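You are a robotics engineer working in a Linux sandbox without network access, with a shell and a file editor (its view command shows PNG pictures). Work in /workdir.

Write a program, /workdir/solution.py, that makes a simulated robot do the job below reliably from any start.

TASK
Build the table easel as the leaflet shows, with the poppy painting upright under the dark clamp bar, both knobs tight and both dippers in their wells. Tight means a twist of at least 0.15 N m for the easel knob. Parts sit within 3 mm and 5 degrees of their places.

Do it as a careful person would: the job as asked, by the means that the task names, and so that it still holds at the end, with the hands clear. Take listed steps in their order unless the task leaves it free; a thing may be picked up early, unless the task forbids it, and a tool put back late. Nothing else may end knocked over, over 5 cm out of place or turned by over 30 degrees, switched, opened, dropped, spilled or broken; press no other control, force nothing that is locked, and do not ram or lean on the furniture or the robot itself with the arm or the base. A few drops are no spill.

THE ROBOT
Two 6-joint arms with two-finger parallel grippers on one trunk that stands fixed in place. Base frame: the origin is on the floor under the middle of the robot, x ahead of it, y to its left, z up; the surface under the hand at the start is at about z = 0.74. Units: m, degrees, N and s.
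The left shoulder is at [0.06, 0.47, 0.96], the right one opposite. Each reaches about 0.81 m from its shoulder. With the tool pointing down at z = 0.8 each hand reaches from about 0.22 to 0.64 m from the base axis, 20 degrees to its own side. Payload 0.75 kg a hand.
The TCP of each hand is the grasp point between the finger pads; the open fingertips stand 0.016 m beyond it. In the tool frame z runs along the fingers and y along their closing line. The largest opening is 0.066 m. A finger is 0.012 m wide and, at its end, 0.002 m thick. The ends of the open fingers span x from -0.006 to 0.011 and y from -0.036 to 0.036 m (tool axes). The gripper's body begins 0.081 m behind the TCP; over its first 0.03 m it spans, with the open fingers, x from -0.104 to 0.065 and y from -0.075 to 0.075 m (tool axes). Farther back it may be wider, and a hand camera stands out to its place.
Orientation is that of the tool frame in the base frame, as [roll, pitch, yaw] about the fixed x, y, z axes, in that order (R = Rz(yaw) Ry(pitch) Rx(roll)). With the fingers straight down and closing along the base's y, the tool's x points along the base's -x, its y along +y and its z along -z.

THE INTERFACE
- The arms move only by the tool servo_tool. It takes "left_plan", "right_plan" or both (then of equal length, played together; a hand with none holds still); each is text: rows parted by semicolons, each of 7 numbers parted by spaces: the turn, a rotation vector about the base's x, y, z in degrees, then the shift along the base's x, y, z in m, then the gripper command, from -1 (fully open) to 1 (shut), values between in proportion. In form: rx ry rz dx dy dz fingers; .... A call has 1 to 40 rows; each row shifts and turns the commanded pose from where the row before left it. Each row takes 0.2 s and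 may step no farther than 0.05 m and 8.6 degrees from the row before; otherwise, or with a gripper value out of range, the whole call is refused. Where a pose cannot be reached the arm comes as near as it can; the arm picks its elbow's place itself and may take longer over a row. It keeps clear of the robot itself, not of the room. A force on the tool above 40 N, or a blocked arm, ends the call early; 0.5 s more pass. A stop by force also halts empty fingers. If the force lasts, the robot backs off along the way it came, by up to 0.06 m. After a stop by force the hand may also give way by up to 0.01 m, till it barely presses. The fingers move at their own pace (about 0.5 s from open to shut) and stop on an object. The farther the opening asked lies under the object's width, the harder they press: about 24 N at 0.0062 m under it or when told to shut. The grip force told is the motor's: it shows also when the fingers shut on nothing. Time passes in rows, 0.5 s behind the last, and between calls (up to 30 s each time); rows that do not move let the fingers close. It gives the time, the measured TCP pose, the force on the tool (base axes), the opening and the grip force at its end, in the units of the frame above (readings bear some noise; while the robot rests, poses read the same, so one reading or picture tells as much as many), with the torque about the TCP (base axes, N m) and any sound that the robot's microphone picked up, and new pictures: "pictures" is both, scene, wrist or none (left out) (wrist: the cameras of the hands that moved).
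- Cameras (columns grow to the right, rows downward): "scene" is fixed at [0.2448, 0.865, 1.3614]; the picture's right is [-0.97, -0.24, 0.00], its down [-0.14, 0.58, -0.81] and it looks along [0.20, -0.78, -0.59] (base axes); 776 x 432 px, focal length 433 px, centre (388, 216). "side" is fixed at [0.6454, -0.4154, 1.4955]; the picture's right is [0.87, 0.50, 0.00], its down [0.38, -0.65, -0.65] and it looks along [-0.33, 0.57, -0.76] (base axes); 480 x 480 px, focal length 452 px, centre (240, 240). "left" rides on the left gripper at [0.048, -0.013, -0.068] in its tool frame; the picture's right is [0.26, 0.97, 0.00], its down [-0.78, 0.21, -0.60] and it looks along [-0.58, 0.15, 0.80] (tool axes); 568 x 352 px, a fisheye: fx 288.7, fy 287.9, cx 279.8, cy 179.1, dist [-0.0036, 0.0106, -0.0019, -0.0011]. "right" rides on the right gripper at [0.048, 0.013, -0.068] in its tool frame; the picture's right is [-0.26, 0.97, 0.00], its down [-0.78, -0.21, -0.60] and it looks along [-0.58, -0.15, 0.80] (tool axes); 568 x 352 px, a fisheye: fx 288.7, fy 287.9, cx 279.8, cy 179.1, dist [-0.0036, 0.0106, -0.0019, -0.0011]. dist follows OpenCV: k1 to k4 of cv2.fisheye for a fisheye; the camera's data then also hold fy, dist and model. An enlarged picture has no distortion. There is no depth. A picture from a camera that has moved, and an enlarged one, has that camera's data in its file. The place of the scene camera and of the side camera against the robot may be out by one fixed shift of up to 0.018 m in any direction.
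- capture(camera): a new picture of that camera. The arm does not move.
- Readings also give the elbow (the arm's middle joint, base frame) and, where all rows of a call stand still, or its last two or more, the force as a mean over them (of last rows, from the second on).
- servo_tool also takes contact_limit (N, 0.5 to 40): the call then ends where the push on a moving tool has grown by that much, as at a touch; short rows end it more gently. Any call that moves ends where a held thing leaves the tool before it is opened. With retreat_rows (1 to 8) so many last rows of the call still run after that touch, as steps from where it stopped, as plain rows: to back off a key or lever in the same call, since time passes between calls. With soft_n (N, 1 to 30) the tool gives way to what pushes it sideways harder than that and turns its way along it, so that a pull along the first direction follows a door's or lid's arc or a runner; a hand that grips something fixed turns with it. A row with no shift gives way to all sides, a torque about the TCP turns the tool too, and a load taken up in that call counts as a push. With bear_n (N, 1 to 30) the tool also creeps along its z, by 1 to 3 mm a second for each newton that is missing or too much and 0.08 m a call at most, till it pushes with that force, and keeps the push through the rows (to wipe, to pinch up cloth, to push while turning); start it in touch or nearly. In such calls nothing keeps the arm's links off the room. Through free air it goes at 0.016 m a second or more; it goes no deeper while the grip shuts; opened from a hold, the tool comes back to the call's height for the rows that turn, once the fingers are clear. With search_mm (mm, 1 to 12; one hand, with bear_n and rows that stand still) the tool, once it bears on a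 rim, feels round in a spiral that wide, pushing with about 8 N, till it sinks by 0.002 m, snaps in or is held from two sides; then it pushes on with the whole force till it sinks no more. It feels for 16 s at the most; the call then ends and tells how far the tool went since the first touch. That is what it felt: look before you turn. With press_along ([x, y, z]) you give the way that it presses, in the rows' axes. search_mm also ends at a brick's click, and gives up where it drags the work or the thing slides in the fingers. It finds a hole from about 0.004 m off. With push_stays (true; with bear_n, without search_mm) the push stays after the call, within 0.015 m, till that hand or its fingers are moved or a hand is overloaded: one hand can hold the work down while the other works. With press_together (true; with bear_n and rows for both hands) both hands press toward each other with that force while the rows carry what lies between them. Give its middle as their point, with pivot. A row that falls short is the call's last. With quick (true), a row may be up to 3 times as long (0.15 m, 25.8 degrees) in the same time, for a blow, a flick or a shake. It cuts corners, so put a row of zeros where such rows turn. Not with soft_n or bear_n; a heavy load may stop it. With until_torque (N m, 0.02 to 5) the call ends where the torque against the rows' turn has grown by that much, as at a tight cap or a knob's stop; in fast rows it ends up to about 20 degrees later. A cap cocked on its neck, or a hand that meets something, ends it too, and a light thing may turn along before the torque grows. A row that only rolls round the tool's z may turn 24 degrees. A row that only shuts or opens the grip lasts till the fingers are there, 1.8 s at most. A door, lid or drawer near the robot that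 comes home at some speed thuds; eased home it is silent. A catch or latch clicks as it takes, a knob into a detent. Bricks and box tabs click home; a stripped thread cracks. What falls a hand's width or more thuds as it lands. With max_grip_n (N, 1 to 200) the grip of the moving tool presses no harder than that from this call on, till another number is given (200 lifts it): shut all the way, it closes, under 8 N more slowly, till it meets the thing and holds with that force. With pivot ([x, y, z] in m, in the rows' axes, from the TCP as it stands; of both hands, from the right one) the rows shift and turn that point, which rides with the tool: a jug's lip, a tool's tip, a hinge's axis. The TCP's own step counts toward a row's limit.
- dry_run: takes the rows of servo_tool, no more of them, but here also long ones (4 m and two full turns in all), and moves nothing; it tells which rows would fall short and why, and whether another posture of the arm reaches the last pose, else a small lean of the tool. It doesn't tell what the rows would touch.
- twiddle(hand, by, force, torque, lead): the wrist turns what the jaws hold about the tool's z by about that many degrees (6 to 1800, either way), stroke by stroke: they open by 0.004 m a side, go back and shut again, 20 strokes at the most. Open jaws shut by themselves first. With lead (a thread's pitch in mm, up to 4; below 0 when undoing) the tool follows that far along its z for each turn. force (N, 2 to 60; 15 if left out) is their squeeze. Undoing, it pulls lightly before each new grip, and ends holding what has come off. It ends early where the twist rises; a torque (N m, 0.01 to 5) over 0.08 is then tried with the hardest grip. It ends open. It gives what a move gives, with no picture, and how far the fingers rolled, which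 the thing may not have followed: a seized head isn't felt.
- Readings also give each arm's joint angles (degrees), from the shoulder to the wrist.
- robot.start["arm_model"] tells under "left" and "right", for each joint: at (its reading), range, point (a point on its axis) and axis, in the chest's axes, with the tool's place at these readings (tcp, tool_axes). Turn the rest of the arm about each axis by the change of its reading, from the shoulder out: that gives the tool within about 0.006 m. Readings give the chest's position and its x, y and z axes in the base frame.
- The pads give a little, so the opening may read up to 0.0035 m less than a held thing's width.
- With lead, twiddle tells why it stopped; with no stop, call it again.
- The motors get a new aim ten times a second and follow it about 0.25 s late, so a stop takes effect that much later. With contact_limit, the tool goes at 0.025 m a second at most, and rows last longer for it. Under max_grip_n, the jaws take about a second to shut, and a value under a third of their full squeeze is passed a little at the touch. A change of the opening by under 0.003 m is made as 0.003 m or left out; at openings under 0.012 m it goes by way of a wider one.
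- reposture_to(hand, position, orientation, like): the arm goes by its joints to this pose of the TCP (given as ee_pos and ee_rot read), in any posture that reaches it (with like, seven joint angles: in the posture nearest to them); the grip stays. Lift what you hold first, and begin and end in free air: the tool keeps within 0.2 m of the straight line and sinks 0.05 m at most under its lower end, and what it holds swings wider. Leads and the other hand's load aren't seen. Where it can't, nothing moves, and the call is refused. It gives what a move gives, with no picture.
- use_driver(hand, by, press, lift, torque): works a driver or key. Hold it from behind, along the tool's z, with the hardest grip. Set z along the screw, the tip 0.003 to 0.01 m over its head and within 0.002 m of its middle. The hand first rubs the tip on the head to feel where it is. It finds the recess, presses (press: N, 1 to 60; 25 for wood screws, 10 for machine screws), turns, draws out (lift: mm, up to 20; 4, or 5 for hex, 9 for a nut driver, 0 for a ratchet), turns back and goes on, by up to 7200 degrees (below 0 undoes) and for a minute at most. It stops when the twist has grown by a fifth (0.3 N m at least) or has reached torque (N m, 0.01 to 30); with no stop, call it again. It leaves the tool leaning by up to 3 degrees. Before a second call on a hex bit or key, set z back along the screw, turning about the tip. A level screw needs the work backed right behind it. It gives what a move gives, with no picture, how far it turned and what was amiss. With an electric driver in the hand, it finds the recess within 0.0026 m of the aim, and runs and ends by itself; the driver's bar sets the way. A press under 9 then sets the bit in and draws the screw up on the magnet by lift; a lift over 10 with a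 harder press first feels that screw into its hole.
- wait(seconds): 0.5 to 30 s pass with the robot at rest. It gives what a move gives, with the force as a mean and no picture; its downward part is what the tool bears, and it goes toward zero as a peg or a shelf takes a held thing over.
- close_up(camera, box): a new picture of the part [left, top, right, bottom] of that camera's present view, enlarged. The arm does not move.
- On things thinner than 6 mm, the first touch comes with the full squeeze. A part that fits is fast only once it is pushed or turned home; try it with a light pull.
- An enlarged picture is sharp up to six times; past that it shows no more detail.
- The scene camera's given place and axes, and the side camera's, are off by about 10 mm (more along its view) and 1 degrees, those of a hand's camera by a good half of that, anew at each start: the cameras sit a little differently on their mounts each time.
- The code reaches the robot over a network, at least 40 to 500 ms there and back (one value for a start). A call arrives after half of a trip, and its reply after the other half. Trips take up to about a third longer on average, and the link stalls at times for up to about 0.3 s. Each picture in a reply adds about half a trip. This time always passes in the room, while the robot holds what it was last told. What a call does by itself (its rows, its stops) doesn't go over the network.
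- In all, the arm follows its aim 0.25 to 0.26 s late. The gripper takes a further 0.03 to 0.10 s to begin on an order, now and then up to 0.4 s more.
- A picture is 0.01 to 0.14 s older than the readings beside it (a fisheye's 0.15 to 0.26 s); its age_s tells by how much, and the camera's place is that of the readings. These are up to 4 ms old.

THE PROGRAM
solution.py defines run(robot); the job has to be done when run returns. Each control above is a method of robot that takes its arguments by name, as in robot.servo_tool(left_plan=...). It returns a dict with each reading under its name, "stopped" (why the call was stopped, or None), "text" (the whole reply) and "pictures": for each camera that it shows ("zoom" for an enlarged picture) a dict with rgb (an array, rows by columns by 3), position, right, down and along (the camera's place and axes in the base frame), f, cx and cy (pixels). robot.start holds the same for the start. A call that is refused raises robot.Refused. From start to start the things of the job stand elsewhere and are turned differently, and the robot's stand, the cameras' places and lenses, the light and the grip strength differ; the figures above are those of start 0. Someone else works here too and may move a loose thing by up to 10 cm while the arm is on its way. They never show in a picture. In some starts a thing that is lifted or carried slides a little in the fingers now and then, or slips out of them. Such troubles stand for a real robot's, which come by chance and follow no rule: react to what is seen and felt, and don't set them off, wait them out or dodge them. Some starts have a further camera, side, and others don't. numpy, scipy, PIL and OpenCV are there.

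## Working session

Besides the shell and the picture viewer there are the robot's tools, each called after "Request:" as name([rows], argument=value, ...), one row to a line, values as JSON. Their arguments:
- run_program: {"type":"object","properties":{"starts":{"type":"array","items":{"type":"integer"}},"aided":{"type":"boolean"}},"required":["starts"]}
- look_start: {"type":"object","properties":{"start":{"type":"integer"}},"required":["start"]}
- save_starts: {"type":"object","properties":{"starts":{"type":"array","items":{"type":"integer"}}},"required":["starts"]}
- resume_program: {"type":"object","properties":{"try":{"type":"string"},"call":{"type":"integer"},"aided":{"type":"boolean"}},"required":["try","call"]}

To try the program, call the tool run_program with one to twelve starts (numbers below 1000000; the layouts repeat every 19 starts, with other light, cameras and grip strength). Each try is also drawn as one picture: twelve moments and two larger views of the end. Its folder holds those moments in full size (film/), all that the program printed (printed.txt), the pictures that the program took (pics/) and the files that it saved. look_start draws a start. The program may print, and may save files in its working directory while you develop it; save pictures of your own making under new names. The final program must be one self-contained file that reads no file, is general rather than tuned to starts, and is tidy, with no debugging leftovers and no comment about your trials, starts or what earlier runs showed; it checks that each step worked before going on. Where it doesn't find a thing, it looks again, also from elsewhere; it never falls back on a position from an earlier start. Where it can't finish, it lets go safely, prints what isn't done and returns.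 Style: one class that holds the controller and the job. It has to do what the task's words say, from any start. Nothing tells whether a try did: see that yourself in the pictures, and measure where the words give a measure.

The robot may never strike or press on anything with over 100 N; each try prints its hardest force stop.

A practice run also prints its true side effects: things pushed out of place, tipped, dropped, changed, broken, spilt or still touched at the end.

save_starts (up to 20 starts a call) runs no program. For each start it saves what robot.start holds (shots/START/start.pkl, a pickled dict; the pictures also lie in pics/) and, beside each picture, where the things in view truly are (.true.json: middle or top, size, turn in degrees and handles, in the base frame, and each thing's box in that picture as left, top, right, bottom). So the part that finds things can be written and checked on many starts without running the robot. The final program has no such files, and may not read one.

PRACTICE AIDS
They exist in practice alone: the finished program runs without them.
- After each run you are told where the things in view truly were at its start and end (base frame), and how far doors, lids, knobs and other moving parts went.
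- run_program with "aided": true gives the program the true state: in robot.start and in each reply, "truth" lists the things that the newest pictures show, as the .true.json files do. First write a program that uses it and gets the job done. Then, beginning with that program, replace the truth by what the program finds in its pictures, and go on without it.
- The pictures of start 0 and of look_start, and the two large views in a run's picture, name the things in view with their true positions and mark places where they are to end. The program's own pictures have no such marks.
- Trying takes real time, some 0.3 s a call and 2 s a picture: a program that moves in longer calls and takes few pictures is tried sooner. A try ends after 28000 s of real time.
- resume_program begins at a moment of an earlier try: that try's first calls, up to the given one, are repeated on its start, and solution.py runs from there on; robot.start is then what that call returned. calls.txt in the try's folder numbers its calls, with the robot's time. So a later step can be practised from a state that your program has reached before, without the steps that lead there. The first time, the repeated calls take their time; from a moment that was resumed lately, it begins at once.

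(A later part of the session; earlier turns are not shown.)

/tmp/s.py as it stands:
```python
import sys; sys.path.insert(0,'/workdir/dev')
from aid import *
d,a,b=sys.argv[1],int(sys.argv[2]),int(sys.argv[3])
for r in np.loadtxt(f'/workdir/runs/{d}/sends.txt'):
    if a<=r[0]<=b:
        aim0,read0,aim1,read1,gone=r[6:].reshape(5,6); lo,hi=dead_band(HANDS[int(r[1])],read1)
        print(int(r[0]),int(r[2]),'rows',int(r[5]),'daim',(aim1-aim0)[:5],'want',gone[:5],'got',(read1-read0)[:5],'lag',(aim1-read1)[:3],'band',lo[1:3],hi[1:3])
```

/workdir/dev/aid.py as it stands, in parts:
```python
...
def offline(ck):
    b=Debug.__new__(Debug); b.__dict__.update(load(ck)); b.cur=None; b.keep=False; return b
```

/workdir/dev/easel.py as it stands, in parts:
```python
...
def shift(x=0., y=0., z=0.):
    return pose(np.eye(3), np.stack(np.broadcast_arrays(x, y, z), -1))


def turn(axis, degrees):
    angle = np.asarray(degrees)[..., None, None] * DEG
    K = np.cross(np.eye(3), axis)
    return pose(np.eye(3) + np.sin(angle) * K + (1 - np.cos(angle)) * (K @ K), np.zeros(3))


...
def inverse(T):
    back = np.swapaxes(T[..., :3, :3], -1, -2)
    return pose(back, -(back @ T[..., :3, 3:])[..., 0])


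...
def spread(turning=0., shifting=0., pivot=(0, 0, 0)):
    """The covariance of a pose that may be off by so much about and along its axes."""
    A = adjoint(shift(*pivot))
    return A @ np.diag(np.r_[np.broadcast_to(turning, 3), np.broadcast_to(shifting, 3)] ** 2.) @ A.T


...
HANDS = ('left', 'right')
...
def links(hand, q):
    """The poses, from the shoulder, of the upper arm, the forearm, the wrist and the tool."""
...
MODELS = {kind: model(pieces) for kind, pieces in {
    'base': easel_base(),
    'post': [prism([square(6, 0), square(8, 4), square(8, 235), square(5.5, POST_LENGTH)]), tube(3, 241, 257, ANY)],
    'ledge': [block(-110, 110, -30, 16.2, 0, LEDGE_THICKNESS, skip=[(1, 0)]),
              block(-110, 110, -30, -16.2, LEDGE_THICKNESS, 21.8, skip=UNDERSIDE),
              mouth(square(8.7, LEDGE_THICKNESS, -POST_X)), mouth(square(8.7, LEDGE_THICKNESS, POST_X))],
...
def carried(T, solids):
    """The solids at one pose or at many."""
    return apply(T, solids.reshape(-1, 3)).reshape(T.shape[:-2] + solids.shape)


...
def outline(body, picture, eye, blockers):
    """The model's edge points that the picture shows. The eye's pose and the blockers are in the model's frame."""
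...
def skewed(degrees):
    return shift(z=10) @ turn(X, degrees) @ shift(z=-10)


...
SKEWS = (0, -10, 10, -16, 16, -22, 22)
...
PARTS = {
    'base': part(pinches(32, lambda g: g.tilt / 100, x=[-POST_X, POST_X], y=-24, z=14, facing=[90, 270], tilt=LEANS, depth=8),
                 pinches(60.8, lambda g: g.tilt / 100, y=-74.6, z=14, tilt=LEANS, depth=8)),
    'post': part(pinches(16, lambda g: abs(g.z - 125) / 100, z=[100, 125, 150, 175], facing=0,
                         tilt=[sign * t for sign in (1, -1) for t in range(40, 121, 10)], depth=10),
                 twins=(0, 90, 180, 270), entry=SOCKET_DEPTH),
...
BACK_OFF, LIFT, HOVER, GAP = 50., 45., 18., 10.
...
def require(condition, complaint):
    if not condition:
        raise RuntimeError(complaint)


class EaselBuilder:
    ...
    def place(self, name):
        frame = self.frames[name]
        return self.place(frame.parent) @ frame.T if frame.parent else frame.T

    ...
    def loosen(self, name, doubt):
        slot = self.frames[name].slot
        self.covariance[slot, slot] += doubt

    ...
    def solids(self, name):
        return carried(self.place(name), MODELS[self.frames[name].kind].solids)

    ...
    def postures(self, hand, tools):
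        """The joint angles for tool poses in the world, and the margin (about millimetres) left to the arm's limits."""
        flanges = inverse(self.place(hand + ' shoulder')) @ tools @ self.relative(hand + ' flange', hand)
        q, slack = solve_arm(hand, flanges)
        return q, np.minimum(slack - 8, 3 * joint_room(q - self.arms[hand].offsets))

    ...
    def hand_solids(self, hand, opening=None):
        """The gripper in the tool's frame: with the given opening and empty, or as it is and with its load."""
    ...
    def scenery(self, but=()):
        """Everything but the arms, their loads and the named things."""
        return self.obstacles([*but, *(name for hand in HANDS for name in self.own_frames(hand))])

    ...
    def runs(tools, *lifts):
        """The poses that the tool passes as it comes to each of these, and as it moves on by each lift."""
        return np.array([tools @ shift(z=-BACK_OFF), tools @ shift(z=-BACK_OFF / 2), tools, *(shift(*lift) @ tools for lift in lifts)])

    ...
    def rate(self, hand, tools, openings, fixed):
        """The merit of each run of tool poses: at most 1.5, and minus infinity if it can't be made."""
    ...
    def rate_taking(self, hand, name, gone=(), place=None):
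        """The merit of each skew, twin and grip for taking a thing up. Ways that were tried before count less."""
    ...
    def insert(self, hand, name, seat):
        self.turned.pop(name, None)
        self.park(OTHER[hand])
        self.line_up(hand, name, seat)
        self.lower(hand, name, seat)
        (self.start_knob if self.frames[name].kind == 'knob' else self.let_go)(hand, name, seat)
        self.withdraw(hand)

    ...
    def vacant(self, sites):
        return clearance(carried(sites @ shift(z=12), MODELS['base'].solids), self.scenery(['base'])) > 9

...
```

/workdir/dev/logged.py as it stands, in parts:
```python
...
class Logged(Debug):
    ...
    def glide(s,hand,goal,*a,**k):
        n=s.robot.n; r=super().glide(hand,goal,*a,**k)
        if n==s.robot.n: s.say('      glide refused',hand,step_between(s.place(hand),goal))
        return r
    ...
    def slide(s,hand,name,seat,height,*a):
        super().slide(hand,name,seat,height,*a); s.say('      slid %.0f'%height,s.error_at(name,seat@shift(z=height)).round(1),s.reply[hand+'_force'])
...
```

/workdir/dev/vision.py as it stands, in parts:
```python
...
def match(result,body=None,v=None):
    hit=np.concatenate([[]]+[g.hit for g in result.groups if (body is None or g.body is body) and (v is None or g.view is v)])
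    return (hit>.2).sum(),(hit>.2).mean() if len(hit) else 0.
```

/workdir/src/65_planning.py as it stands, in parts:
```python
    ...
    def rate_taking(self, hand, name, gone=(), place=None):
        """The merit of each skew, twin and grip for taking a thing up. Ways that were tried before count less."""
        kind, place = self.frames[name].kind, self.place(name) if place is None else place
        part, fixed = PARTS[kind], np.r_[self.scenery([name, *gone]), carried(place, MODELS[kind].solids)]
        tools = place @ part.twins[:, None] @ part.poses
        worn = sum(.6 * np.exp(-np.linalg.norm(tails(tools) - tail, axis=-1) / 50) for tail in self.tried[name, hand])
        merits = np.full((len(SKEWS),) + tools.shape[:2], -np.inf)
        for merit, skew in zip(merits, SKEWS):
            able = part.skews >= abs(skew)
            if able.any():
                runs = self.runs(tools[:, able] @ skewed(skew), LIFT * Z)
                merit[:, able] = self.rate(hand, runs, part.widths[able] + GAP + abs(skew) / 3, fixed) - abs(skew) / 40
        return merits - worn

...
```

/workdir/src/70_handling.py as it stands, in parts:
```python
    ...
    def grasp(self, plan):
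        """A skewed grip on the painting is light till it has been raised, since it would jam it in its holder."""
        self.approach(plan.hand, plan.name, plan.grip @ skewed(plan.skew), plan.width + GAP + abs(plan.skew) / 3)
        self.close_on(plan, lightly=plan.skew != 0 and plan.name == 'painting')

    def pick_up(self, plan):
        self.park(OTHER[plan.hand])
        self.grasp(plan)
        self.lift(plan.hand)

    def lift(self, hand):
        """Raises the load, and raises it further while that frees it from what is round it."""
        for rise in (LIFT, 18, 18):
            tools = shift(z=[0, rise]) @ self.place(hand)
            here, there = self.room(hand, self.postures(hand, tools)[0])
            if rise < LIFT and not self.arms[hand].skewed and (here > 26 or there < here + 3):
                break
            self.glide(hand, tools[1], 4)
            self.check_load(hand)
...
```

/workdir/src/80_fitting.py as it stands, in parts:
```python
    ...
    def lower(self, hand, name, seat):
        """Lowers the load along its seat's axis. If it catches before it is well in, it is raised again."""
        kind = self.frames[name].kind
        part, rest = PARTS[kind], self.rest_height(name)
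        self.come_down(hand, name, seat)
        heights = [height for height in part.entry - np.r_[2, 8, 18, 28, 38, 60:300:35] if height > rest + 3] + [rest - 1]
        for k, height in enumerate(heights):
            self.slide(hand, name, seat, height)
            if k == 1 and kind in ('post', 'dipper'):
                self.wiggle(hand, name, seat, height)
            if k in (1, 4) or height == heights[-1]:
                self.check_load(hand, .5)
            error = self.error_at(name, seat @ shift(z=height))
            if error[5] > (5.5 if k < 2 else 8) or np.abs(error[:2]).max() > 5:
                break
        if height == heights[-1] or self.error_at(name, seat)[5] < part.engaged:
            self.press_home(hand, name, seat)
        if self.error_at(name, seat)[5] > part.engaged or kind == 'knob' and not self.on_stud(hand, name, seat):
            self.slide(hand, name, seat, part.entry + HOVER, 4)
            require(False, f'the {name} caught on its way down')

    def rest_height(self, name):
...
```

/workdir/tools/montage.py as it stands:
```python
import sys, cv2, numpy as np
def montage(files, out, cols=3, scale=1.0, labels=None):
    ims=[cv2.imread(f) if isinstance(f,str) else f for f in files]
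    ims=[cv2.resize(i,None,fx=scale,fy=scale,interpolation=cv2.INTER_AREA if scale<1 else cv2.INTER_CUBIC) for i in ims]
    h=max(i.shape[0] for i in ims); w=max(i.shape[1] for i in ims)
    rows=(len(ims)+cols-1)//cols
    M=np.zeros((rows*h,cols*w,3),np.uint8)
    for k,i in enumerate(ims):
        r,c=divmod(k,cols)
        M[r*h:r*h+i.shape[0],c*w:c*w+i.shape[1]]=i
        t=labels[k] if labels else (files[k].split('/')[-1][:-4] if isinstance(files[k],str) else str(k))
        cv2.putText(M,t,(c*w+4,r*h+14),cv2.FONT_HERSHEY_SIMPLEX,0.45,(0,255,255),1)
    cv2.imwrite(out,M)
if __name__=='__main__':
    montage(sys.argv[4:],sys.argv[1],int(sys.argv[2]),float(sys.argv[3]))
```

```bash
cd /workdir; sed -n 1,70p runs/059_start167/log.txt | cut -c1-220; echo ------; sed -n 1,60p runs/05*_start148/log.txt | cut -c1-220
```

```text
[0] STEP 0 finding the parts
[9] calibrated left True [ 0.5 -0.4 -0.2 -5.3 -0.8  3.3]
[20] calibrated right True [ -0.1   0.   -0.6 -10.   -1.4  11.9]
[38] search all
[38]    found left board 0.57  [515. 251. 753.] up [0. 0. 1.] yaw -88 6
[38]    found right board 0.32  [ 521. -287.  760.] up [0. 0. 1.] yaw -91 6
[38]    found painting 0.67  [ 657. -289.  824.] up [-0.  0.  1.] yaw -91 6
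[38]    found ledge 0.68  [ 479. -287.  776.] up [0. 0. 1.] yaw -91 6
[38]    found clamp bar 0.71  [ 557. -288.  771.] up [0. 0. 1.] yaw -91 6
[38]    found post 1 0.56  [504. 289. 773.] up [0. 1. 0.] yaw 2 6
[38]    found post 2 0.55  [503. 341. 772.] up [0. 1. 0.] yaw 2 6
[38]    found head rail 0.75  [516. 230. 772.] up [0. 0. 1.] yaw 2 6
[38]    found dipper 1 0.61  [ 404. -175.  769.] up [0. 0. 1.] yaw 26 6
[38]    found dipper 2 0.55  [ 393. -333.  769.] up [0. 0. 1.] yaw 43 6
[38]    found knob 1 0.86  [629. 166. 758.] up [0. 0. 1.] yaw -90 6
[38]    found knob 2 0.63  [206. 315. 754.] up [0. 1. 0.] yaw 124 6
[68]    found knob 2 0.61 askew [385. 123. 754.] up [ 0.04 -0.47  0.88] yaw 170 14
[82] searched; lost set()
[82] things base 575 -2 774 -4 | left board 509 255 753 -88 | right board 515 -282 760 -91 | painting 650 -285 824 -91 | ledge 473 -281 776 -91 | clamp bar 551 -283 771 -91 | post 1 497 295 772 2 | post 2 496 345 772 2 |
== s0 call 82 t=208 cpu=71
[82] STEP 1 clearing the dipper 1 away
== s1 call 82 t=208 cpu=71
[82] STEP 2 clearing the dipper 2 away
== s2 call 82 t=208 cpu=71
[82] STEP 3 clearing the knob 1 away
== s3 call 82 t=208 cpu=71
[82] STEP 4 clearing the knob 2 away
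[82] pick knob 2 left skew 0 merit 2.18 [ 1. -5. 17.] [-0.13  0.48 -0.87]
Setback: the knob 2 is not where it was seen
[105] search ['knob 2']
[105]    found knob 2 0.90  [355.  73. 749.] up [0. 0. 1.] yaw -96 6
[119] searched; lost set()
[119] pick knob 2 right skew 0 merit 1.89 [ 3. -3. 17.] [-0.35  0.35 -0.87]
[123]    hollow -0.29
[130]   closed [-0.1  0.1  0.2  1.3 -0.1  0. ] [-0.   0.3 -0.   1.1  0.1 -0.8] 26.9 33.1 marks 24
[133]   load kept [-0.   0.3 -0.   1.1  0.1 -0.8] blur 1.4 26.9
[133] set down [ 420. -268.  748.] -176
[136]   load kept [-0.   0.3 -0.   1.1  0.1 -0.8] blur 1.7 26.9
[142]    hollow -0.17
== s4 call 142 t=333 cpu=88
[142] STEP 5 standing the base
[142] site [441. -37.] 75 [-52.5, -7.3, -8.4, -8.2, -20.2, -25.5, -7.9, -8.0, -26.1, -20.2, -7.8, -20.2, -9.4, -20.2, -7.9] cpu 59
[142] pick base right skew 0 merit 1.51 [-75. -24.  23.] [-0.    0.34 -0.94]
[155]   closed [-0.1  0.3 -0.   0.8  0.6 -1.3] [-0.2  0.   0.2  0.8 -0.1 -2. ] 31.6 32.8 marks 44
[158]   load MOVED [-0.2 -1.   0.1  1.  -0.1 -1.9] blur 2.1 31.6
[161]   load kept [-0.2 -1.   0.1  1.  -0.1 -1.9] blur 2.2 31.6
[164]   load kept [-0.2 -1.   0.1  1.  -0.1 -1.9] blur 2.4 31.6
[164] set down [441. -37. 740.] 75
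  !! call 165 servo_tool stopped in row 11 (right hand): the force on the tool passed its limit at 40 N (the readings are from after the stop); the commanded pose is now the measured one []
  !! call 167 servo_tool stopped in row 7 (right hand): the force on the tool passed its limit at 40 N (the readings are from after the stop); the commanded pose is now the measured one []
[168]       no travel right [ 42.  63.  35.  14.  72. -46.] [  37.   53.   55.   15.   83. -131.] [30. 24.]
Setback: the right arm found no clear way
[175]    seek load False 0.56 near 0.56 [ 0.  0.  0.  0. -0. -0.]
[187] search []
[187] searched; lost set()
[187] set down [441. -37. 740.] 75
  !! call 188 servo_tool stopped in row 9 (right hand): the arm was blocked; the commanded pose is now the measured one []
  !! call 190 servo_tool stopped in row 7 (right hand): the force on the tool passed its limit at 40 N (the readings are from after the stop); the commanded pose is now the measured one []
[191]       no travel right [ 42.  64.  37.  15.  71. -46.] [  37.   53.   55.   15.   83. -131.] [11. 24.]
Setback: the right arm found no clear way
[198]    seek load False 0.58 near 0.58 [ 0.  0.  0.  0. -0. -0.]
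[210] search []
[210] searched; lost set()
[210] set down [441. -37. 740.] 75
  !! call 211 servo_tool stopped in row 15 (right hand): the force on the tool passed its limit at 40 N (the readings are from after the stop); the commanded pose is now the measured one []
  !! call 213 servo_tool stopped in row 10 (right hand): the force on the tool passed its limit at 40 N (the readings are from after the stop); the commanded pose is now the measured one []
[214]       no travel right [ 42.  63.  34.  13.  77. -44.] [  37.   53.   55.   15.   83. -131.] [18. 24.]
Setback: the right arm found no clear way
[221]    seek load False 0.56 near 0.56 [ 0.  0.  0.  0.  0. -0.]
[233] search []
------
[0] STEP 0 finding the parts
[9] calibrated left True [-0.   0.1  0.3 -2.1  2.7  0.4]
[20] calibrated right True [-0.1 -0.2 -0.3 -2.3 -2.4  4.7]
[38] search all
[38]    found left board 0.61  [521. 263. 753.] up [0. 0. 1.] yaw -88 6
[38]    found right board 0.36  [ 528. -273.  760.] up [0. 0. 1.] yaw -91 6
[38]    found painting 0.80  [ 661. -276.  824.] up [-0.  0.  1.] yaw -91 6
[38]    found ledge 0.67  [ 484. -274.  776.] up [0. 0. 1.] yaw -91 6
[38]    found clamp bar 0.63  [ 563. -275.  771.] up [0. 0. 1.] yaw -91 6
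[38]    found post 1 0.64  [508. 301. 773.] up [0. 1. 0.] yaw 2 6
[38]    found post 2 0.63  [507. 352. 773.] up [0. 1. 0.] yaw 2 6
[38]    found head rail 0.78  [522. 243. 772.] up [0. 0. 1.] yaw 2 6
[38]    found dipper 1 0.65  [ 401. -321.  768.] up [0. 0. 1.] yaw 41 6
[38]    found dipper 2 0.62  [ 412. -165.  768.] up [0. 0. 1.] yaw 138 6
[38]    found knob 1 0.88  [635. 179. 758.] up [0. 0. 1.] yaw 133 6
[38]    found knob 2 0.48 askew [396. 134. 758.] up [ 0.04  0.97 -0.22] yaw -168 6
[54]    found knob 2 0.62 askew [386. 136. 754.] up [ 0.13 -0.45  0.88] yaw 164 10
[70] searched; lost set()
[70] things base 575 12 773 -3 | left board 506 268 752 -88 | right board 517 -269 759 -91 | painting 652 -270 823 -91 | ledge 475 -268 775 -91 | clamp bar 553 -269 770 -91 | post 1 495 308 772 2 | post 2 493 358 772 2 |
== s0 call 70 t=213 cpu=68
[70] STEP 1 clearing the dipper 1 away
== s1 call 70 t=213 cpu=68
[70] STEP 2 clearing the dipper 2 away
== s2 call 70 t=213 cpu=68
[70] STEP 3 clearing the knob 1 away
== s3 call 70 t=213 cpu=68
[70] STEP 4 clearing the knob 2 away
[70] pick knob 2 left skew 0 merit 1.98 [ 1. -5. 17.] [-0.17  0.62 -0.77]
[81]   closed [ 0.3 -0.2 -0.1 -0.5 -0.8 -0.5] [-0.1 -0.2 -0.1  0.   0.  -1.3] 26.5 31.7 marks 20
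[84]   load kept [-0.1 -0.2 -0.1  0.   0.  -1.3] blur 1.6 26.5
[84] set down [533. 187. 747.] -94
[88]   load kept [-0.1 -0.2 -0.1  0.   0.  -1.3] blur 2.0 26.5
== s4 call 94 t=274 cpu=74
[94] STEP 5 standing the base
[94] site [436. -24.] 75 [-50.4, -8.5, -20.4, -9.4, -20.3, -9.2, -20.2, -20.2, -20.2, -9.1, -26.9, -9.2, -26.5, -9.8, -9.6] cpu 65
[94] pick base right skew 0 merit 1.46 [ -1. -75.  22.] [ 0.5   0.   -0.87]
[108]   closed [ 0.2  0.1 -0.1 -0.7 -0.9  0.5] [ 0.6  0.1 -0.2 -0.2  0.1  0.6] 60.9 31.8 marks 74
[111]   load kept [ 0.6  0.1 -0.2 -0.2  0.1  0.6] blur 1.8 60.9
[114]   load kept [ 0.6  0.1 -0.2 -0.2  0.1  0.6] blur 2.0 60.9
[117]   load kept [ 0.6  0.1 -0.2 -0.2  0.1  0.6] blur 2.1 60.9
[117] set down [436. -24. 739.] 75
  !! call 118 servo_tool stopped in row 11 (right hand): the force on the tool passed its limit at 40 N (the readings are from after the stop); the commanded pose is now the measured one []
  !! call 120 servo_tool stopped in row 7 (right hand): the force on the tool passed its limit at 40 N (the readings are from after the stop); the commanded pose is now the measured one []
[121]       no travel right [ 45.  62.  46. -23.  58.  51.] [ 37.  48.  68.  28.  43. -55.] [-4. 23.]
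Setback: the right arm found no clear way
[129]    seek load False 0.52 near 0.52 [0. 0. 0. 0. 0. 0.]
[141] search []
[141] searched; lost set()
[141] set down [436. -24. 739.] 75
[145]   load meas [ 1.  -3.6 -0.2  0.5  0.3  0.6] blur 1.6 60.9
[147]       settle base False 2 made good 14.7 [-1.6 -1.8  1.1  2.4 -4.9 23.7]
== s5 call 152 t=408 cpu=146
[152] STEP 6 fitting the post
[152] pick post 1 left skew 0 merit 2.86 [ -0.   5. 129.] [ 0.   -0.98 -0.17]
[166]   closed [ 0.1 -0.1 -0.1 -0.7  0.2 -0.5] [-0.4 -0.3 -0.1 -1.1 -0.1 -0.7] 14.9 31.8 marks None
[171]   load meas [-0.2 -0.  -0.4 -1.  -0.  -0.9] blur 3.6 14.9
[177]    seek load False 0.40 near 0.40 [ 0.  0.  0.  0. -0.  0.]
[183]   load meas [-0.1  0.6 -0.2  0.   0.1  0.1] blur 5.5 14.9
[187]   load meas [ 0.   1.2 -0.4  0.5  0.1  0.8] blur 6.1 14.9
[191]   inspect True [-0.3  2.9 -0.1] [2.56 1.   2.42] ['base 0.97', 'post 1 0.89']
```

```bash
cd /workdir; sed -n 70,100p runs/059_start167/log.txt | cut -c1-200; sed -n 70,178p src/20_shapes.py | grep -n "def \|sampl" ; cat > /tmp/b.py <<'E'
import sys; sys.path.insert(0,'dev')
from aid import *
b=offline('runs/059_start167/ck_s4.pk')
part=PARTS['base']; fixed=b.scenery(['base'])
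site=shift(441,-37,b.place('table')[2,3])@turn(Z,75)
for hand in HANDS:
    take=b.rate_taking(hand,'base')[0,0]
    put=b.rate(hand,b.runs(site@part.poses,LIFT*Z),part.widths+GAP,fixed)
    q,m=b.postures(hand,shift(z=LIFT)@b.place('base')@part.poses)
    for g in np.flatnonzero(take>-9):
        print(hand,part.poses[g,:3,3].round(),part.poses[g,:3,2].round(2),'take %.2f cost %.2f put %.2f'%(take[g],part.costs[g],put[g]),q[g].round(),m[g].round())
E
python3 /tmp/b.py
```

```text
[233] search []
[233] searched; lost set()
[233] set down [441. -37. 740.] 75
  !! call 234 servo_tool stopped in row 12 (right hand): the force on the tool passed its limit at 40 N (the readings are from after the stop); the commanded pose is now the measured one []
  !! call 236 servo_tool stopped in row 9 (right hand): the force on the tool passed its limit at 40 N (the readings are from after the stop); the commanded pose is now the measured one []
[237]       no travel right [ 42.  62.  40.  15.  75. -57.] [  37.   53.   55.   15.   83. -131.] [ 2. 24.]
Setback: the right arm found no clear way
[244]    seek load False 0.56 near 0.56 [ 0.  0.  0.  0. -0. -0.]
[256] search []
[256] searched; lost set()
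[256] set down [441. -37. 740.] 75
  !! call 257 servo_tool stopped in row 12 (right hand): the force on the tool passed its limit at 40 N (the readings are from after the stop); the commanded pose is now the measured one []
  !! call 259 servo_tool stopped in row 25 (right hand): the arm was blocked; the commanded pose is now the measured one []
[260]       no travel right [  40.   56.   47.   15.   77. -105.] [  37.   53.   55.   15.   83. -131.] [30. 24.]
Setback: the right arm found no clear way
[267]    seek load False 0.57 near 0.57 [ 0.  0.  0. -0. -0. -0.]
[269]    unregistered scene 269
[279] search []
[279] searched; lost set()
[279] set down [441. -37. 740.] 75
[282]   load meas [ 0.4  3.2  0.3  2.6 -0.1 -0.6] blur 1.6 31.6
[284]       settle base True 2 made good 7.6 [-0.  -0.2  0.2 -0.4 -0.1  0.1]
== s5 call 289 t=522 cpu=162
[289] STEP 6 fitting the post
[289] pick post 1 left skew 0 merit 2.91 [ -0.   5. 130.] [ 0.   -0.94 -0.34]
[301]   closed [-0.  -0.1  0.  -0.8 -0.3  0.3] [ 0.2 -0.1  0.1 -0.7  0.1 -0.1] 15.0 33.2 marks 16
[304]   load kept [ 0.2 -0.1  0.1 -0.7  0.1 -0.1] blur 5.2 15.0
[308]   load kept [ 0.2 -0.1  0.1 -0.7  0.1 -0.1] blur 6.5 15.0
[310]   load kept [ 0.2 -0.1  0.1 -0.7  0.1 -0.1] blur 7.5 15.0
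[314]   inspect True [ 1.1  0.3 -1.6] [1.84 0.91 1.24] ['base 0.95', 'post 1 0.85']
[317]   inspect False [-0.1 -0.4 -0.9] [1.82 0.88 1.23] ['base 0.94', 'post 1 0.00', 'post 1 0.00']
5:def finger(side):
6:    def ring(x0, x1, y0, y1, z):
13:def palm(side):
18:def easel_base():
28:def model(pieces):
29:    """Joins the pieces and spreads sample points over their edges."""
30:    whole, samples = joined(pieces), []
34:        samples += [np.r_[a + (b - a) * (k + .75) / (count + .5), (b - a) / length, m, n, bevel, material]
37:    corners = np.array(samples)[:, :3] if samples else np.concatenate(whole.solids)
38:    return Record(samples=np.reshape(samples, (-1, 14)), tubes=whole.tubes, solids=np.array(whole.solids),
72:def carried(T, solids):
77:def face_normals(solids):
82:def hidden(points, eye, solids):
94:def clearance(moving, fixed, enough=30.):
left [-75. -21.  22.] [ 0.   -0.64 -0.77] take 0.63 cost 0.40 put -inf [ 39.  59.  51.  42.  52. -76.] 22.0
left [-75. -17.  18.] [-0.   -0.64 -0.77] take 0.70 cost 0.40 put -inf [ 38.  59.  52.  42.  52. 103.] 22.0
right [-75. -30.  20.] [ 0.    0.34 -0.94] take 0.74 cost 0.20 put 0.79 [ 41.  57.  48.  16.  62. 129.] 22.0
right [-75. -24.  23.] [-0.    0.34 -0.94] take 0.71 cost 0.20 put 0.96 [ 41.  59.  45.  16.  63. -51.] 18.0
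right [-75. -25.  22.] [-0.    0.5  -0.87] take 0.88 cost 0.30 put -inf [ 39.  54.  58.  28.  51. -62.] 36.0
right [ -1. -75.  22.] [ 0.5   0.   -0.87] take 0.58 cost 0.30 put 1.20 [ 44.  58.  49. -27.  55.  60.] 23.0
```

```bash
cd /workdir; sed -n 135,178p src/20_shapes.py; grep -n "STEP 9" -A40 runs/059_start156/log.txt | cut -c1-200 | head -60
```

```text
# ---------------------------------------------------------------- solids

FACES = np.array([[0, 3, 2, 1], [4, 5, 6, 7], [0, 1, 5, 4], [1, 2, 6, 5], [2, 3, 7, 6], [3, 0, 4, 7]])
EDGES = np.array([[0, 1], [1, 2], [0, 4], [2, 6]])


def carried(T, solids):
    """The solids at one pose or at many."""
    return apply(T, solids.reshape(-1, 3)).reshape(T.shape[:-2] + solids.shape)


def face_normals(solids):
    corners = solids[:, FACES]
    return unit(np.cross(corners[:, :, 2] - corners[:, :, 0], corners[:, :, 3] - corners[:, :, 1]))


def hidden(points, eye, solids):
    """Which points a solid hides from the eye. One that the eye lies in or on hides nothing."""
    normals = face_normals(solids)
    levels = (normals * solids[:, FACES[:, 0]]).sum(-1)
    near = (points @ normals.reshape(-1, 3).T).reshape(len(points), -1, 6) - levels
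    far = normals @ eye - levels
    share = near / np.where(np.abs(near - far) < 1e-9, 1e-9, near - far)
    enter = np.where(near > 0, np.where(far > 0, 2, share), 0).max(-1)
    leave = np.where((near <= 0) & (far > 0), share, 1).min(-1)
    return ((enter < leave) & (far.max(-1) > 12)).any(-1)


def clearance(moving, fixed, enough=30.):
    """For each set of moving solids, their least gap to the fixed ones; below zero where they overlap."""
    low, high = moving.min(2)[:, :, None], moving.max(2)[:, :, None]
    apart = np.maximum(fixed.min(1) - high, low - fixed.max(1)).max(-1)
    gaps, pairs = np.full(len(moving), enough), np.argwhere(apart < enough)
    for start in range(0, len(pairs), 2000):
        case, i, j = pairs[start:start + 2000].T
        A, B = moving[case, i], fixed[j]
        a, b = (S[:, EDGES[:, 1]] - S[:, EDGES[:, 0]] for S in (A, B))
        axes = np.concatenate([face_normals(A), face_normals(B), unit(np.cross(a[:, :, None], b[:, None])).reshape(-1, 16, 3)], 1)
        a, b = A @ axes.transpose(0, 2, 1), B @ axes.transpose(0, 2, 1)
        gap = np.maximum(a.min(1) - b.max(1), b.min(1) - a.max(1))
        np.minimum.at(gaps, case, np.where(np.abs(axes).sum(-1) > .9, gap, -np.inf).max(1))
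    return gaps


126:[334] STEP 9 fitting the painting
127-[334] pick painting right skew -10 merit 2.65 [  3.  -0. 146.] [ 0.  0. -1.]
128-Setback: the painting is not where it was seen
129-[355] search ['painting']
130-[355]    found painting 0.72  [ 590. -286.  824.] up [ 0. -0.  1.] yaw -97 6
131-[370] searched; lost set()
132-[370] pick painting right skew -10 merit 2.26 [  3.  -0. 146.] [ 0.  0. -1.]
133-Setback: the painting is not where it was seen
134-[391] search ['painting']
135-[391]    found painting 0.67  [ 590. -288.  824.] up [ 0. -0.  1.] yaw -96 6
136-[407] searched; lost set()
137-[407] pick painting right skew -10 merit 1.88 [  3.  -0. 146.] [ 0.  0. -1.]
138-Setback: the painting is not where it was seen
139-[428] search ['painting']
140-[428]    found painting 0.67  [ 590. -288.  824.] up [ 0. -0.  1.] yaw -96 6
141-[443] searched; lost set()
142-[443] pick painting right skew -10 merit 1.48 [  3.  -0. 146.] [ 0.  0. -1.]
143-Setback: the painting is not where it was seen
144-[464] search ['painting']
145-[464]    found painting 0.73  [ 590. -287.  824.] up [ 0. -0.  1.] yaw -97 6
146-[479] searched; lost set()
147-[479] pick painting right skew 10 merit 1.15 [-19.   0. 145.] [ 0.17 -0.   -0.98]
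148-[485]       settle right True 2 made good 5.4 [-0.2  0.1  0.   0.4 -0.3 -0.3]
149-[490]       settle right True 3 made good 5.5 [-0.1  0.4  0.1  0.7 -0.  -0.3]
150-[495]    seek load False 0.28 near 0.21 [ 0.  0.  0.  0. -0. -0.]
151-[495]   closed [-9.9 -0.3 -0.2 -0.7 -1.7  0.4] [-8.1 -0.3 -0.  -0.7 -1.4  0.5] 4.8 8.1 marks None
152-[499]   closed [-8.1 -0.3 -0.  -0.7 -1.4  0.5] [ 0.2 -0.7 -0.  -0.7  0.   0.5] 3.2 24.7 marks 16
153-[499]   load meas [ 0.2 -0.7 -0.  -0.7  0.   0.5] blur 6.1 3.2
154-[502]   load meas [ 0.2 -1.4 -0.1 -0.6  0.   0.4] blur 8.2 3.2
155-[504]    seek load False 0.45 near 0.42 [ 0.  0.  0. -0.  0.  0.]
156-[513]   load meas [ 0.  -1.1  0.1 -0.4 -0.2  0.5] blur 2.2 3.2
157-[515]   load kept [ 0.  -1.1  0.1 -0.4 -0.2  0.5] blur 6.8 3.2
158-[518]   inspect True [-0.5  0.   0.9] [0.85 0.42 1.32] ['base 0.91', 'ledge 1.00', 'painting 1.00']
159-[521]   inspect True [ 0.1 -0.1  1.1] [0.48 0.39 0.49] ['base 0.96', 'ledge 0.93', 'post 1 0.75', 'painting 0.98']
160-[523]   load kept [-0.1 -1.3  0.1 -0.9 -0.2  0.5] blur 3.2 3.2
161-[528]       came 7 [ 0.1  0.1 -0.1 -0.2  0.7 -1.1]
162-[529]       slid 8 [ 0.1  0.  -0.1 -0.4  0.4 -0.4] [0.9, 0.9, 1.8]
163-[530]       slid -1 [-0.1 -0.1 -0.2  0.2 -1.8  1.9] [0.4, -0.1, 11.6]
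164-[536]   load MOVEDmeas [ 0.9 -1.5 -0.  -1.5 -0.1  1. ] blur 3.9 3.2
165-[536]   lowered [ 0.6 -0.1  0.2  0.  -0.1  0.2] [0.0, 0.2, 11.2]
166-[543]   inspect True [ 0.9 -0.   0.1] [0.74 0.43 1.16] ['base 0.98', 'ledge 1.00', 'painting 0.96']
```

```bash
cd /workdir; sed -n 96,112p src/20_shapes.py >/dev/null; grep -n "def model" -A12 src/20_shapes.py; grep -n "MODELS = " -A22 src/20_shapes.py; python3 /tmp/s.py 059_start167 156 170; sed -n 157,170p runs/059_start167/calls.txt | cut -c1-330
```

```text
97:def model(pieces):
98-    """Joins the pieces and spreads sample points over their edges."""
99-    whole, samples = joined(pieces), []
100-    for a, b, m, n, bevel, material in whole.edges:
101-        length = np.linalg.norm(b - a)
102-        count = int(np.clip(np.sqrt(length), 1, 24))
103-        samples += [np.r_[a + (b - a) * (k + .75) / (count + .5), (b - a) / length, m, n, bevel, material]
104-                    for k in range(count)]
105-    half = np.ptp(whole.solids, axis=(0, 1)) / 2
106-    corners = np.array(samples)[:, :3] if samples else np.concatenate(whole.solids)
107-    return Record(samples=np.reshape(samples, (-1, 14)), tubes=whole.tubes, solids=np.array(whole.solids),
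108-                  middle=(corners.min(0) + corners.max(0)) / 2, radii=np.hypot(np.roll(half, 1), np.roll(half, 2)))
109-
112:MODELS = {kind: model(pieces) for kind, pieces in {
113-    'base': easel_base(),
114-    'post': [prism([square(6, 0), square(8, 4), square(8, 235), square(5.5, POST_LENGTH)]), tube(3, 241, 257, ANY)],
115-    'ledge': [block(-110, 110, -30, 16.2, 0, LEDGE_THICKNESS, skip=[(1, 0)]),
116-              block(-110, 110, -30, -16.2, LEDGE_THICKNESS, 21.8, skip=UNDERSIDE),
117-              mouth(square(8.7, LEDGE_THICKNESS, -POST_X)), mouth(square(8.7, LEDGE_THICKNESS, POST_X))],
118-    'painting': [block(-100, 100, -2, 2, 0, PAINTING_HEIGHT, ANY, 0)],
119-    'clamp bar': [block(-95, 95, -24, 16.2, 0, 19.8), block(-25, 25, -24, -16, -7, 0, skip=TOPSIDE),
120-                  mouth(square(8.7, 19.8, -POST_X)), mouth(square(8.7, 19.8, POST_X))],
121-    'head rail': [block(-92, 92, -12, 12, 0, HEAD_THICKNESS)]
122-    + [hoop(np.array([x, 0, HEAD_THICKNESS]), 3.75, 1, -1, count=12) for x in (-POST_X, POST_X)],
123-    'knob': [tube(13.8, 1.7, 17.2, BLACK), hoop(1.7 * Z, 13.8, -1, 1, BLACK), hoop(17.2 * Z, 13.8, 1, 1, ANY),
124-             bulk(-5, 5, -5, 5, 0, 1.7)],
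125-    'dipper': [tube(20, 0, 38, ANY), hoop(0 * Z, 20, -1, 1, ANY), hoop(39.5 * Z, 21, 1, 1, ANY)],
126-    'left board': [SLAB] + [block(-110, 70, y - 5.2, y + 5.2, BOARD_TOP, 25.2, skip=UNDERSIDE) for y in (-60, 60)],
127-    'right board': [SLAB, block(-50, 50, 122.6, 147.4, BOARD_TOP, 39, skip=UNDERSIDE)]
128-    + [block(x - 5.2, x + 5.2, -67, 56, BOARD_TOP, 25.2, skip=UNDERSIDE) for x in (-40, 40)],
129-    'finger+': finger(1), 'finger-': finger(-1), 'left palm': palm(-1), 'right palm': palm(1),
130-    'upper arm': [bulk(-30, 30, -35, 35, -30, UPPER_ARM + 25), bulk(-30, 90, -35, 35, UPPER_ARM - 30, UPPER_ARM + 30)],
131-    'forearm': [bulk(-25, 25, -35, 35, -25, FOREARM + 20)],
132-}.items()}
133-
134-
156 0 rows 13 daim [ 0.01 -6.38 -0.6  -1.02  4.73] want [ 0.01 -4.22 -0.57 -0.8   4.49] got [ 0.06 -0.53 -1.19 -0.93  4.72] lag [ 0.01 -5.89  0.01] band [-2.21 -0.7 ] [0.  0.1]
159 0 rows 6 daim [ 0.01 -1.77 -0.9  -0.26  1.98] want [ 0.   -1.69 -0.17 -0.26  1.79] got [ 0.   -0.17 -2.33 -0.37  2.92] lag [ 0.02 -3.74  1.46] band [-2.22 -0.7 ] [0.  0.1]
162 0 rows 6 daim [ 0.   -1.57 -1.37 -0.35  1.92] want [ 0.   -1.52 -0.5  -0.24  1.94] got [ 0.   -0.14 -2.91 -0.45  2.64] lag [ 0.01 -3.6   1.72] band [-2.23 -0.7 ] [0.  0.1]
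165 0 rows 26 daim [-4.38 -8.29 15.86 -0.29 15.58] want [-4.22 -8.3  19.94  0.32 15.52] got [-0.95 -0.41 -6.81  0.18 10.27] lag [ -3.41 -10.06  22.87] band [-2.24 -0.7 ] [0.  0.1]
166 0 rows 6 daim [ 1.1   0.1   5.22 -0.36 -7.19] want [-0.01  1.7   2.    0.31 -6.97] got [ 1.32  0.22  4.22 -0.92 -6.97] lag [-0.22 -1.24  0.7 ] band [-2.23 -0.7 ] [0.  0.1]
167 0 rows 26 daim [ -4.58 -10.28  18.55   0.45  12.68] want [-4.58 -8.12 18.54  0.49 12.23] got [-0.88 -0.03  1.72  0.2   2.92] lag [ -3.85 -10.25  16.93] band [-2.23 -0.7 ] [0.  0.1]
168 0 rows 3 daim [ 1.03  1.15 -2.12 -0.32 -3.15] want [ 0.88  0.7  -1.71  0.   -2.93] got [ 1.2   1.55 -3.7  -0.51 -1.72] lag [-0.17 -1.52  1.28] band [-2.24 -0.7 ] [0.  0.1]
169 1 rows 2 daim [0. 0. 0. 0. 0.] want [0. 0. 0. 0. 0.] got [0. 0. 0. 0. 0.] lag [ 0.02 -0.54 -0.19] band [-1.23 -0.7 ] [0.  0.1]
157 389.3 s wait
158 389.4 s capture
159 391.2 s servo_tool
160 392.2 s wait
161 392.3 s capture
162 394.1 s servo_tool
163 395.2 s wait
164 395.3 s capture
165 398.1 s servo_tool
166 399.9 s servo_tool
167 401.9 s servo_tool
168 403.2 s servo_tool
169 404.2 s servo_tool
170 405.2 s wait
```

```bash
cd /workdir; cat > /tmp/l.py <<'E'
import glob,re,numpy as np,sys
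sys.path.insert(0,'dev')
from easel import *
rows=[]
for d in sorted(glob.glob('runs/05[3-9]_start*')):
    try: L=open(d+'/log.txt').read().split('\n'); S=np.loadtxt(d+'/sends.txt')
    except Exception as e: continue
    for i,l in enumerate(L):
        if 'pick base' in l:
            c=next((x for x in L[i+1:i+4] if 'closed' in x),None)
            if not c: continue
            n=int(re.match(r'\[(\d+)\]',c).group(1)); s=S[S[:,0]>n][0]
            r0,a1,r1=s[12:18],s[18:24],s[24:30]; h=HANDS[int(s[1])]
            p=links(h,r0)[3][:3,3]; p1=links(h,r1)[3][:3,3]
            rows.append((np.hypot(*p[:2]),d[5:],int(d.split('start')[1])%19,h,r0[1:3].round(),(r1-r0)[1:3].round(1),(a1-r1)[1].round(1),round(p1[2]-p[2]),l.split('merit')[1][:5]))
for r in sorted(rows,key=lambda r:-r[0])[:45]: print('%.0f'%r[0],*r[1:])
E
python3 /tmp/l.py
```

```text
648 058_start148 15 right [63. 49.] [-1.2 -0.1] -5.6 9  1.46
634 059_start167 15 right [63. 46.] [-0.5 -1.2] -5.9 9  1.51
633 058_start136 3 left [59. 58.] [-2.9 -0.3] -3.9 28  2.03
632 059_start155 3 left [59. 58.] [-3.1 -0. ] -3.8 28  2.05
631 057_start117 3 left [57. 67.] [-3.6  0.9] -3.8 26  2.00
631 059_start174 3 left [57. 67.] [-3.4  0.8] -3.9 25  2.03
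627 053_start91 15 right [62. 47.] [-3.1 -0.1] -3.4 29  1.83
606 057_start130 16 right [55. 60.] [-3.1 -0.5] -3.5 30  2.25
605 053_start100 5 left [62. 46.] [-2.9 -0.6] -3.4 31  2.00
604 058_start138 5 left [62. 46.] [-2.6 -1. ] -3.6 30  1.87
603 059_start157 5 left [62. 45.] [-2.  -1.9] -4.2 29  1.92
593 057_start128 14 left [58. 54.] [-2.9 -0.9] -3.4 32  2.09
590 053_start90 14 left [57. 56.] [-2.4 -1.5] -4.0 30  2.40
587 059_start158 6 left [57. 55.] [-2.6 -0.9] -3.7 29  2.42
586 058_start139 6 left [57. 56.] [-2.5 -1.3] -3.9 30  2.38
586 059_start169 17 right [58. 53.] [-2.7 -1.1] -3.6 32  2.30
585 057_start131 17 right [58. 54.] [-2.5 -1.2] -3.9 30  2.31
585 053_start101 6 left [57. 55.] [-2.9 -1.1] -3.5 33  2.31
578 057_start127 13 left [61. 47.] [-2.9 -0.6] -3.2 32  2.20
575 059_start159 7 left [53. 66.] [-3.1 -0.2] -3.6 30  2.42
574 053_start102 7 left [56. 57.] [-2.8  0.1] -3.5 27  2.40
573 057_start121 7 left [53. 66.] [-2.9 -0.6] -3.8 29  2.41
572 058_start140 7 left [56. 57.] [-3.2 -1. ] -3.2 36  2.40
569 057_start130 16 right [58. 52.] [-3.1 -1. ] -3.1 36  2.17
556 053_start80 4 left [55. 58.] [-3.2 -1.2] -3.0 37  2.61
556 059_start156 4 left [55. 59.] [-2.8 -1.5] -3.6 34  2.64
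554 058_start137 4 left [55. 59.] [-2.8 -1. ] -3.5 32  2.62
548 053_start101 6 left [54. 60.] [-3.1 -0.5] -3.3 32  2.09
544 057_start116 2 left [53. 64.] [-3.4 -1.1] -3.0 38  2.73
544 059_start154 2 left [52. 64.] [-2.8 -1. ] -3.6 32  2.71
542 059_start158 6 left [53. 63.] [-2.8 -0.8] -3.6 31  2.44
539 053_start78 2 left [50. 62.] [-104.8   52.7] -0.8 362  2.74
537 053_start91 15 right [51. 68.] [-2.8 -0.9] -3.7 31  2.67
536 053_start90 14 left [51. 67.] [-2.8 -1.6] -3.7 34  2.40
534 053_start78 2 left [51. 68.] [-3.  -0.8] -3.5 31  2.27
531 058_start143 10 right [50. 69.] [-2.8 -1. ] -3.8 31  2.43
530 059_start162 10 right [50. 70.] [-3.2 -0.2] -3.4 31  2.41
530 053_start86 10 right [50. 69.] [-3.  -0.9] -3.6 32  2.36
522 053_start103 8 left [49. 70.] [-3.2 -0.6] -3.4 33  2.63
521 058_start141 8 left [49. 70.] [-3.  -1.1] -3.6 33  2.56
509 057_start123 9 left [44. 80.] [-3.5 -0.7] -3.3 33  2.75
507 053_start88 12 right [46. 78.] [-3.  -1.4] -3.7 33  2.47
506 058_start151 18 left [45. 78.] [-3.5 -1. ] -3.2 36  2.73
505 057_start126 12 right [46. 78.] [-3.6 -0.8] -3.1 36  2.51
505 058_start145 12 right [46. 77.] [-3.4 -0.7] -3.4 33  2.48
```

```bash
cd /workdir; cat > /tmp/c.py <<'E'
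import sys; sys.path.insert(0,'dev')
from aid import *
b=offline('runs/059_start156/ck_s8.pk')
part=PARTS['painting']; body=MODELS['painting']
P=b.place('painting')
for hand in ['right']:
  cam=b.frames[hand+' camera'].T; lens=b.lenses[hand]
  for g in range(len(part.poses)):
    for skew in SKEWS:
      if abs(skew)>part.skews[g]: continue
      out=[]
      for back in (50,20):
        tool=part.poses[g]@skewed(skew)@shift(z=-back)
        bl=np.concatenate([body.solids,carried(tool,b.hand_solids(hand,14+abs(skew)/3)),carried(inverse(P),b.solids('right board'))])
        out.append(len(outline(body,lens,tool@cam,bl).uv))
      if min(out)<12: print(g,part.poses[g,:3,3].round(),part.poses[g,:3,2].round(2),part.poses[g,:3,0].round(1),skew,out)
E
python3 /tmp/c.py > /tmp/c.txt; wc -l /tmp/c.txt; awk 'NR%6==0' /tmp/c.txt | head -60; grep -F '[ 0.  0. -1.]' /tmp/c.txt | head -30
```

```text
174 /tmp/c.txt
46 [-28.  -0. 146.] [ 0.17  0.   -0.98] [-1.   0.  -0.2] 0 [14, 11]
96 [ 49.  -0. 145.] [-0.17  0.   -0.98] [-1.   0.   0.2] 0 [15, 11]
109 [-19.   0. 145.] [ 0.17 -0.   -0.98] [1.  0.  0.2] 0 [14, 10]
115 [-12.   0. 146.] [-0.77 -0.   -0.64] [ 0.6  0.  -0.8] -10 [10, 11]
121 [-10.  -0. 145.] [-0.34  0.   -0.94] [-0.9  0.   0.3] -10 [5, 11]
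126 [-15.  -0. 147.] [ 0.5   0.   -0.87] [-0.9  0.  -0.5] -10 [10, 14]
133 [ -6.   0. 144.] [ 0.5  -0.   -0.87] [0.9 0.  0.5] -10 [5, 11]
137 [ -2.   0. 146.] [-0.17 -0.   -0.98] [ 1.   0.  -0.2] -10 [6, 11]
144 [  7.  -0. 142.] [-0.77  0.   -0.64] [-0.6  0.   0.8] -10 [6, 14]
149 [  3.  -0. 146.] [ 0.  0. -1.] [-1.  0.  0.] 0 [15, 10]
155 [ -4.  -0. 146.] [ 0.87  0.   -0.5 ] [-0.5  0.  -0.9] -10 [5, 4]
161 [ 11.   0. 145.] [ 0.17 -0.   -0.98] [1.  0.  0.2] -10 [5, 10]
167 [ 18.   0. 146.] [-0.77 -0.   -0.64] [ 0.6  0.  -0.8] -10 [11, 8]
173 [ 20.  -0. 145.] [-0.34  0.   -0.94] [-0.9  0.   0.3] -10 [4, 11]
178 [ 15.  -0. 147.] [ 0.5   0.   -0.87] [-0.9  0.  -0.5] -10 [9, 15]
185 [-28.   0. 154.] [ 0.5  -0.   -0.87] [0.9 0.  0.5] -10 [6, 12]
189 [-21.   0. 157.] [-0.17 -0.   -0.98] [ 1.   0.  -0.2] -10 [7, 11]
197 [-11.  -0. 153.] [-0.64  0.   -0.77] [-0.8  0.   0.6] -10 [6, 12]
201 [-17.  -0. 157.] [ 0.  0. -1.] [-1.  0.  0.] 10 [16, 11]
209 [-10.   0. 151.] [ 0.77 -0.   -0.64] [0.6 0.  0.8] -10 [7, 16]
213 [ -5.   0. 156.] [ 0.17 -0.   -0.98] [1.  0.  0.2] -10 [6, 12]
221 [ 10.  -0. 149.] [-0.87  0.   -0.5 ] [-0.5  0.   0.9] -10 [9, 19]
226 [  5.  -0. 156.] [-0.17  0.   -0.98] [-1.   0.   0.2] 0 [11, 13]
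233 [ -7.  -0. 155.] [ 0.87  0.   -0.5 ] [-0.5  0.  -0.9] -10 [7, 6]
239 [ 15.   0. 156.] [ 0.17 -0.   -0.98] [1.  0.  0.2] -10 [6, 11]
243 [ 22.   0. 157.] [-0.5  -0.   -0.87] [ 0.9  0.  -0.5] -10 [11, 16]
251 [ 26.  -0. 155.] [-0.34  0.   -0.94] [-0.9  0.   0.3] 0 [8, 12]
255 [ 19.  -0. 157.] [ 0.34  0.   -0.94] [-0.9  0.  -0.3] -10 [8, 14]
332 [-103.    0.  121.] [ 0.5  -0.   -0.87] [0.9 0.  0.5] 0 [14, 9]
45 [-27.  -0. 146.] [ 0.  0. -1.] [-1.  0.  0.] 0 [13, 11]
123 [-12.  -0. 146.] [ 0.  0. -1.] [-1.  0.  0.] 0 [13, 10]
123 [-12.  -0. 146.] [ 0.  0. -1.] [-1.  0.  0.] -10 [5, 11]
149 [  3.  -0. 146.] [ 0.  0. -1.] [-1.  0.  0.] 0 [15, 10]
149 [  3.  -0. 146.] [ 0.  0. -1.] [-1.  0.  0.] -10 [5, 11]
175 [ 18.  -0. 146.] [ 0.  0. -1.] [-1.  0.  0.] -10 [5, 11]
201 [-17.  -0. 157.] [ 0.  0. -1.] [-1.  0.  0.] 0 [12, 11]
201 [-17.  -0. 157.] [ 0.  0. -1.] [-1.  0.  0.] -10 [7, 11]
201 [-17.  -0. 157.] [ 0.  0. -1.] [-1.  0.  0.] 10 [16, 11]
227 [  3.  -0. 157.] [ 0.  0. -1.] [-1.  0.  0.] -10 [7, 12]
253 [ 23.  -0. 157.] [ 0.  0. -1.] [-1.  0.  0.] -10 [6, 11]
```

```bash
cd /workdir; cat tools/devsol.py; sed -n 118,140p dev/logged.py; sed -n 1,60p dev/aid.py | grep -n "def __init__" -A14; python3 - <<'E'
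import sys
sys.path.insert(0,'tools'); from sub import sub
sub('80_fitting.py',"""            if error[5] > (5.5 if k < 2 else 8) or""","""            if error[5] > (5.5 if k < 2 + (kind == 'post') else 8) or""")
sub('80_fitting.py',"""            self.slide(hand, name, seat, part.entry + HOVER, 4)
            require(False""","""            self.slide(hand, name, seat, part.entry + HOVER, 4)
            self.loosen(name, spread(0, 8 * Z * (kind == 'post')))
            require(False""")
sub('80_fitting.py',"""If it catches before it is well in, it is raised again.\"\"\"""","""If it catches before it is well in, it is raised again;
        the light grip may then have slid down a post.\"\"\"""")
sub('65_planning.py',"worn = sum(.6 * np.exp","worn = sum(.8 * np.exp")
sub('70_handling.py',"""        self.grasp(plan)
        self.lift(plan.hand)
""","""        self.grasp(plan)
        if plan.name == 'base':
            self.draw_near(plan.hand)
        self.lift(plan.hand)

    def draw_near(self, hand):
        \"\"\"The base is too heavy for an arm that is stretched far, so it is first slid nearer.\"\"\"
        nearer = shift(x=-60)
        if self.arms[hand].read[1] > 60 and self.vacant(nearer @ self.place('base')[None])[0]:
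            self.glide(hand, nearer @ self.place(hand), 4, touching=True)
""")
E
tools/build.sh; python3 tools/lint.py
```

```text
import sys; sys.path.insert(0,'/workdir/dev')
from logged import *
def run(robot):
    Logged(robot).go()
        try:
            for i,(what,step,args) in enumerate(s.steps()):
                if first<=i<=last:
                    s.say('STEP',i,what); ok=s.persist(step,*args,attempts=s.attempts); s.checkpoint('s%d'%i)
                    if not ok: print('NOT DONE',what); break
            else: print('ALL DONE')
            for h in HANDS: s.persist(s.clear,h,attempts=2)
        except Exception: traceback.print_exc(file=sys.stdout)
        s.flush()
        sys.stdout.close(); sys.stdout=out
        print(' | '.join(l.strip()[9*l.startswith('Setback'):][:70] for l in open('log.txt') if 'DONE' in l or 'etback' in l or 'Error' in l))
    attempts=6
52:    def __init__(s,robot,n=0): s.true=[]; s.r=robot; s.n=n; s.start=robot.start; s.Refused=robot.Refused
53-    def __getattr__(s,k):
54-        f=getattr(s.r,k)
55-        def g(**kw):
56-            r=f(**kw); s.n+=1; s.true=r.pop('truth',None) or s.true
57-            odd=[l for l in r['text'].split('\n') if (':' not in l[:22] and 'joints allow' not in l and 'hardest press' not in l or 'as far as' in l or 'sound' in l or 'hear' in l) and k in('servo_tool','wait')]
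58-            if r.get('stopped') or 'as far as' in r['text'] or 'leant' in r['text'] or any(w in r['text'] for w in('thud','crack','click','sound')): print('  !! call',s.n,k,r.get('stopped'),[l for l in odd if l!=r.get('stopped')])
59-            return r
60-        return g
lines 2298 longest 148
```

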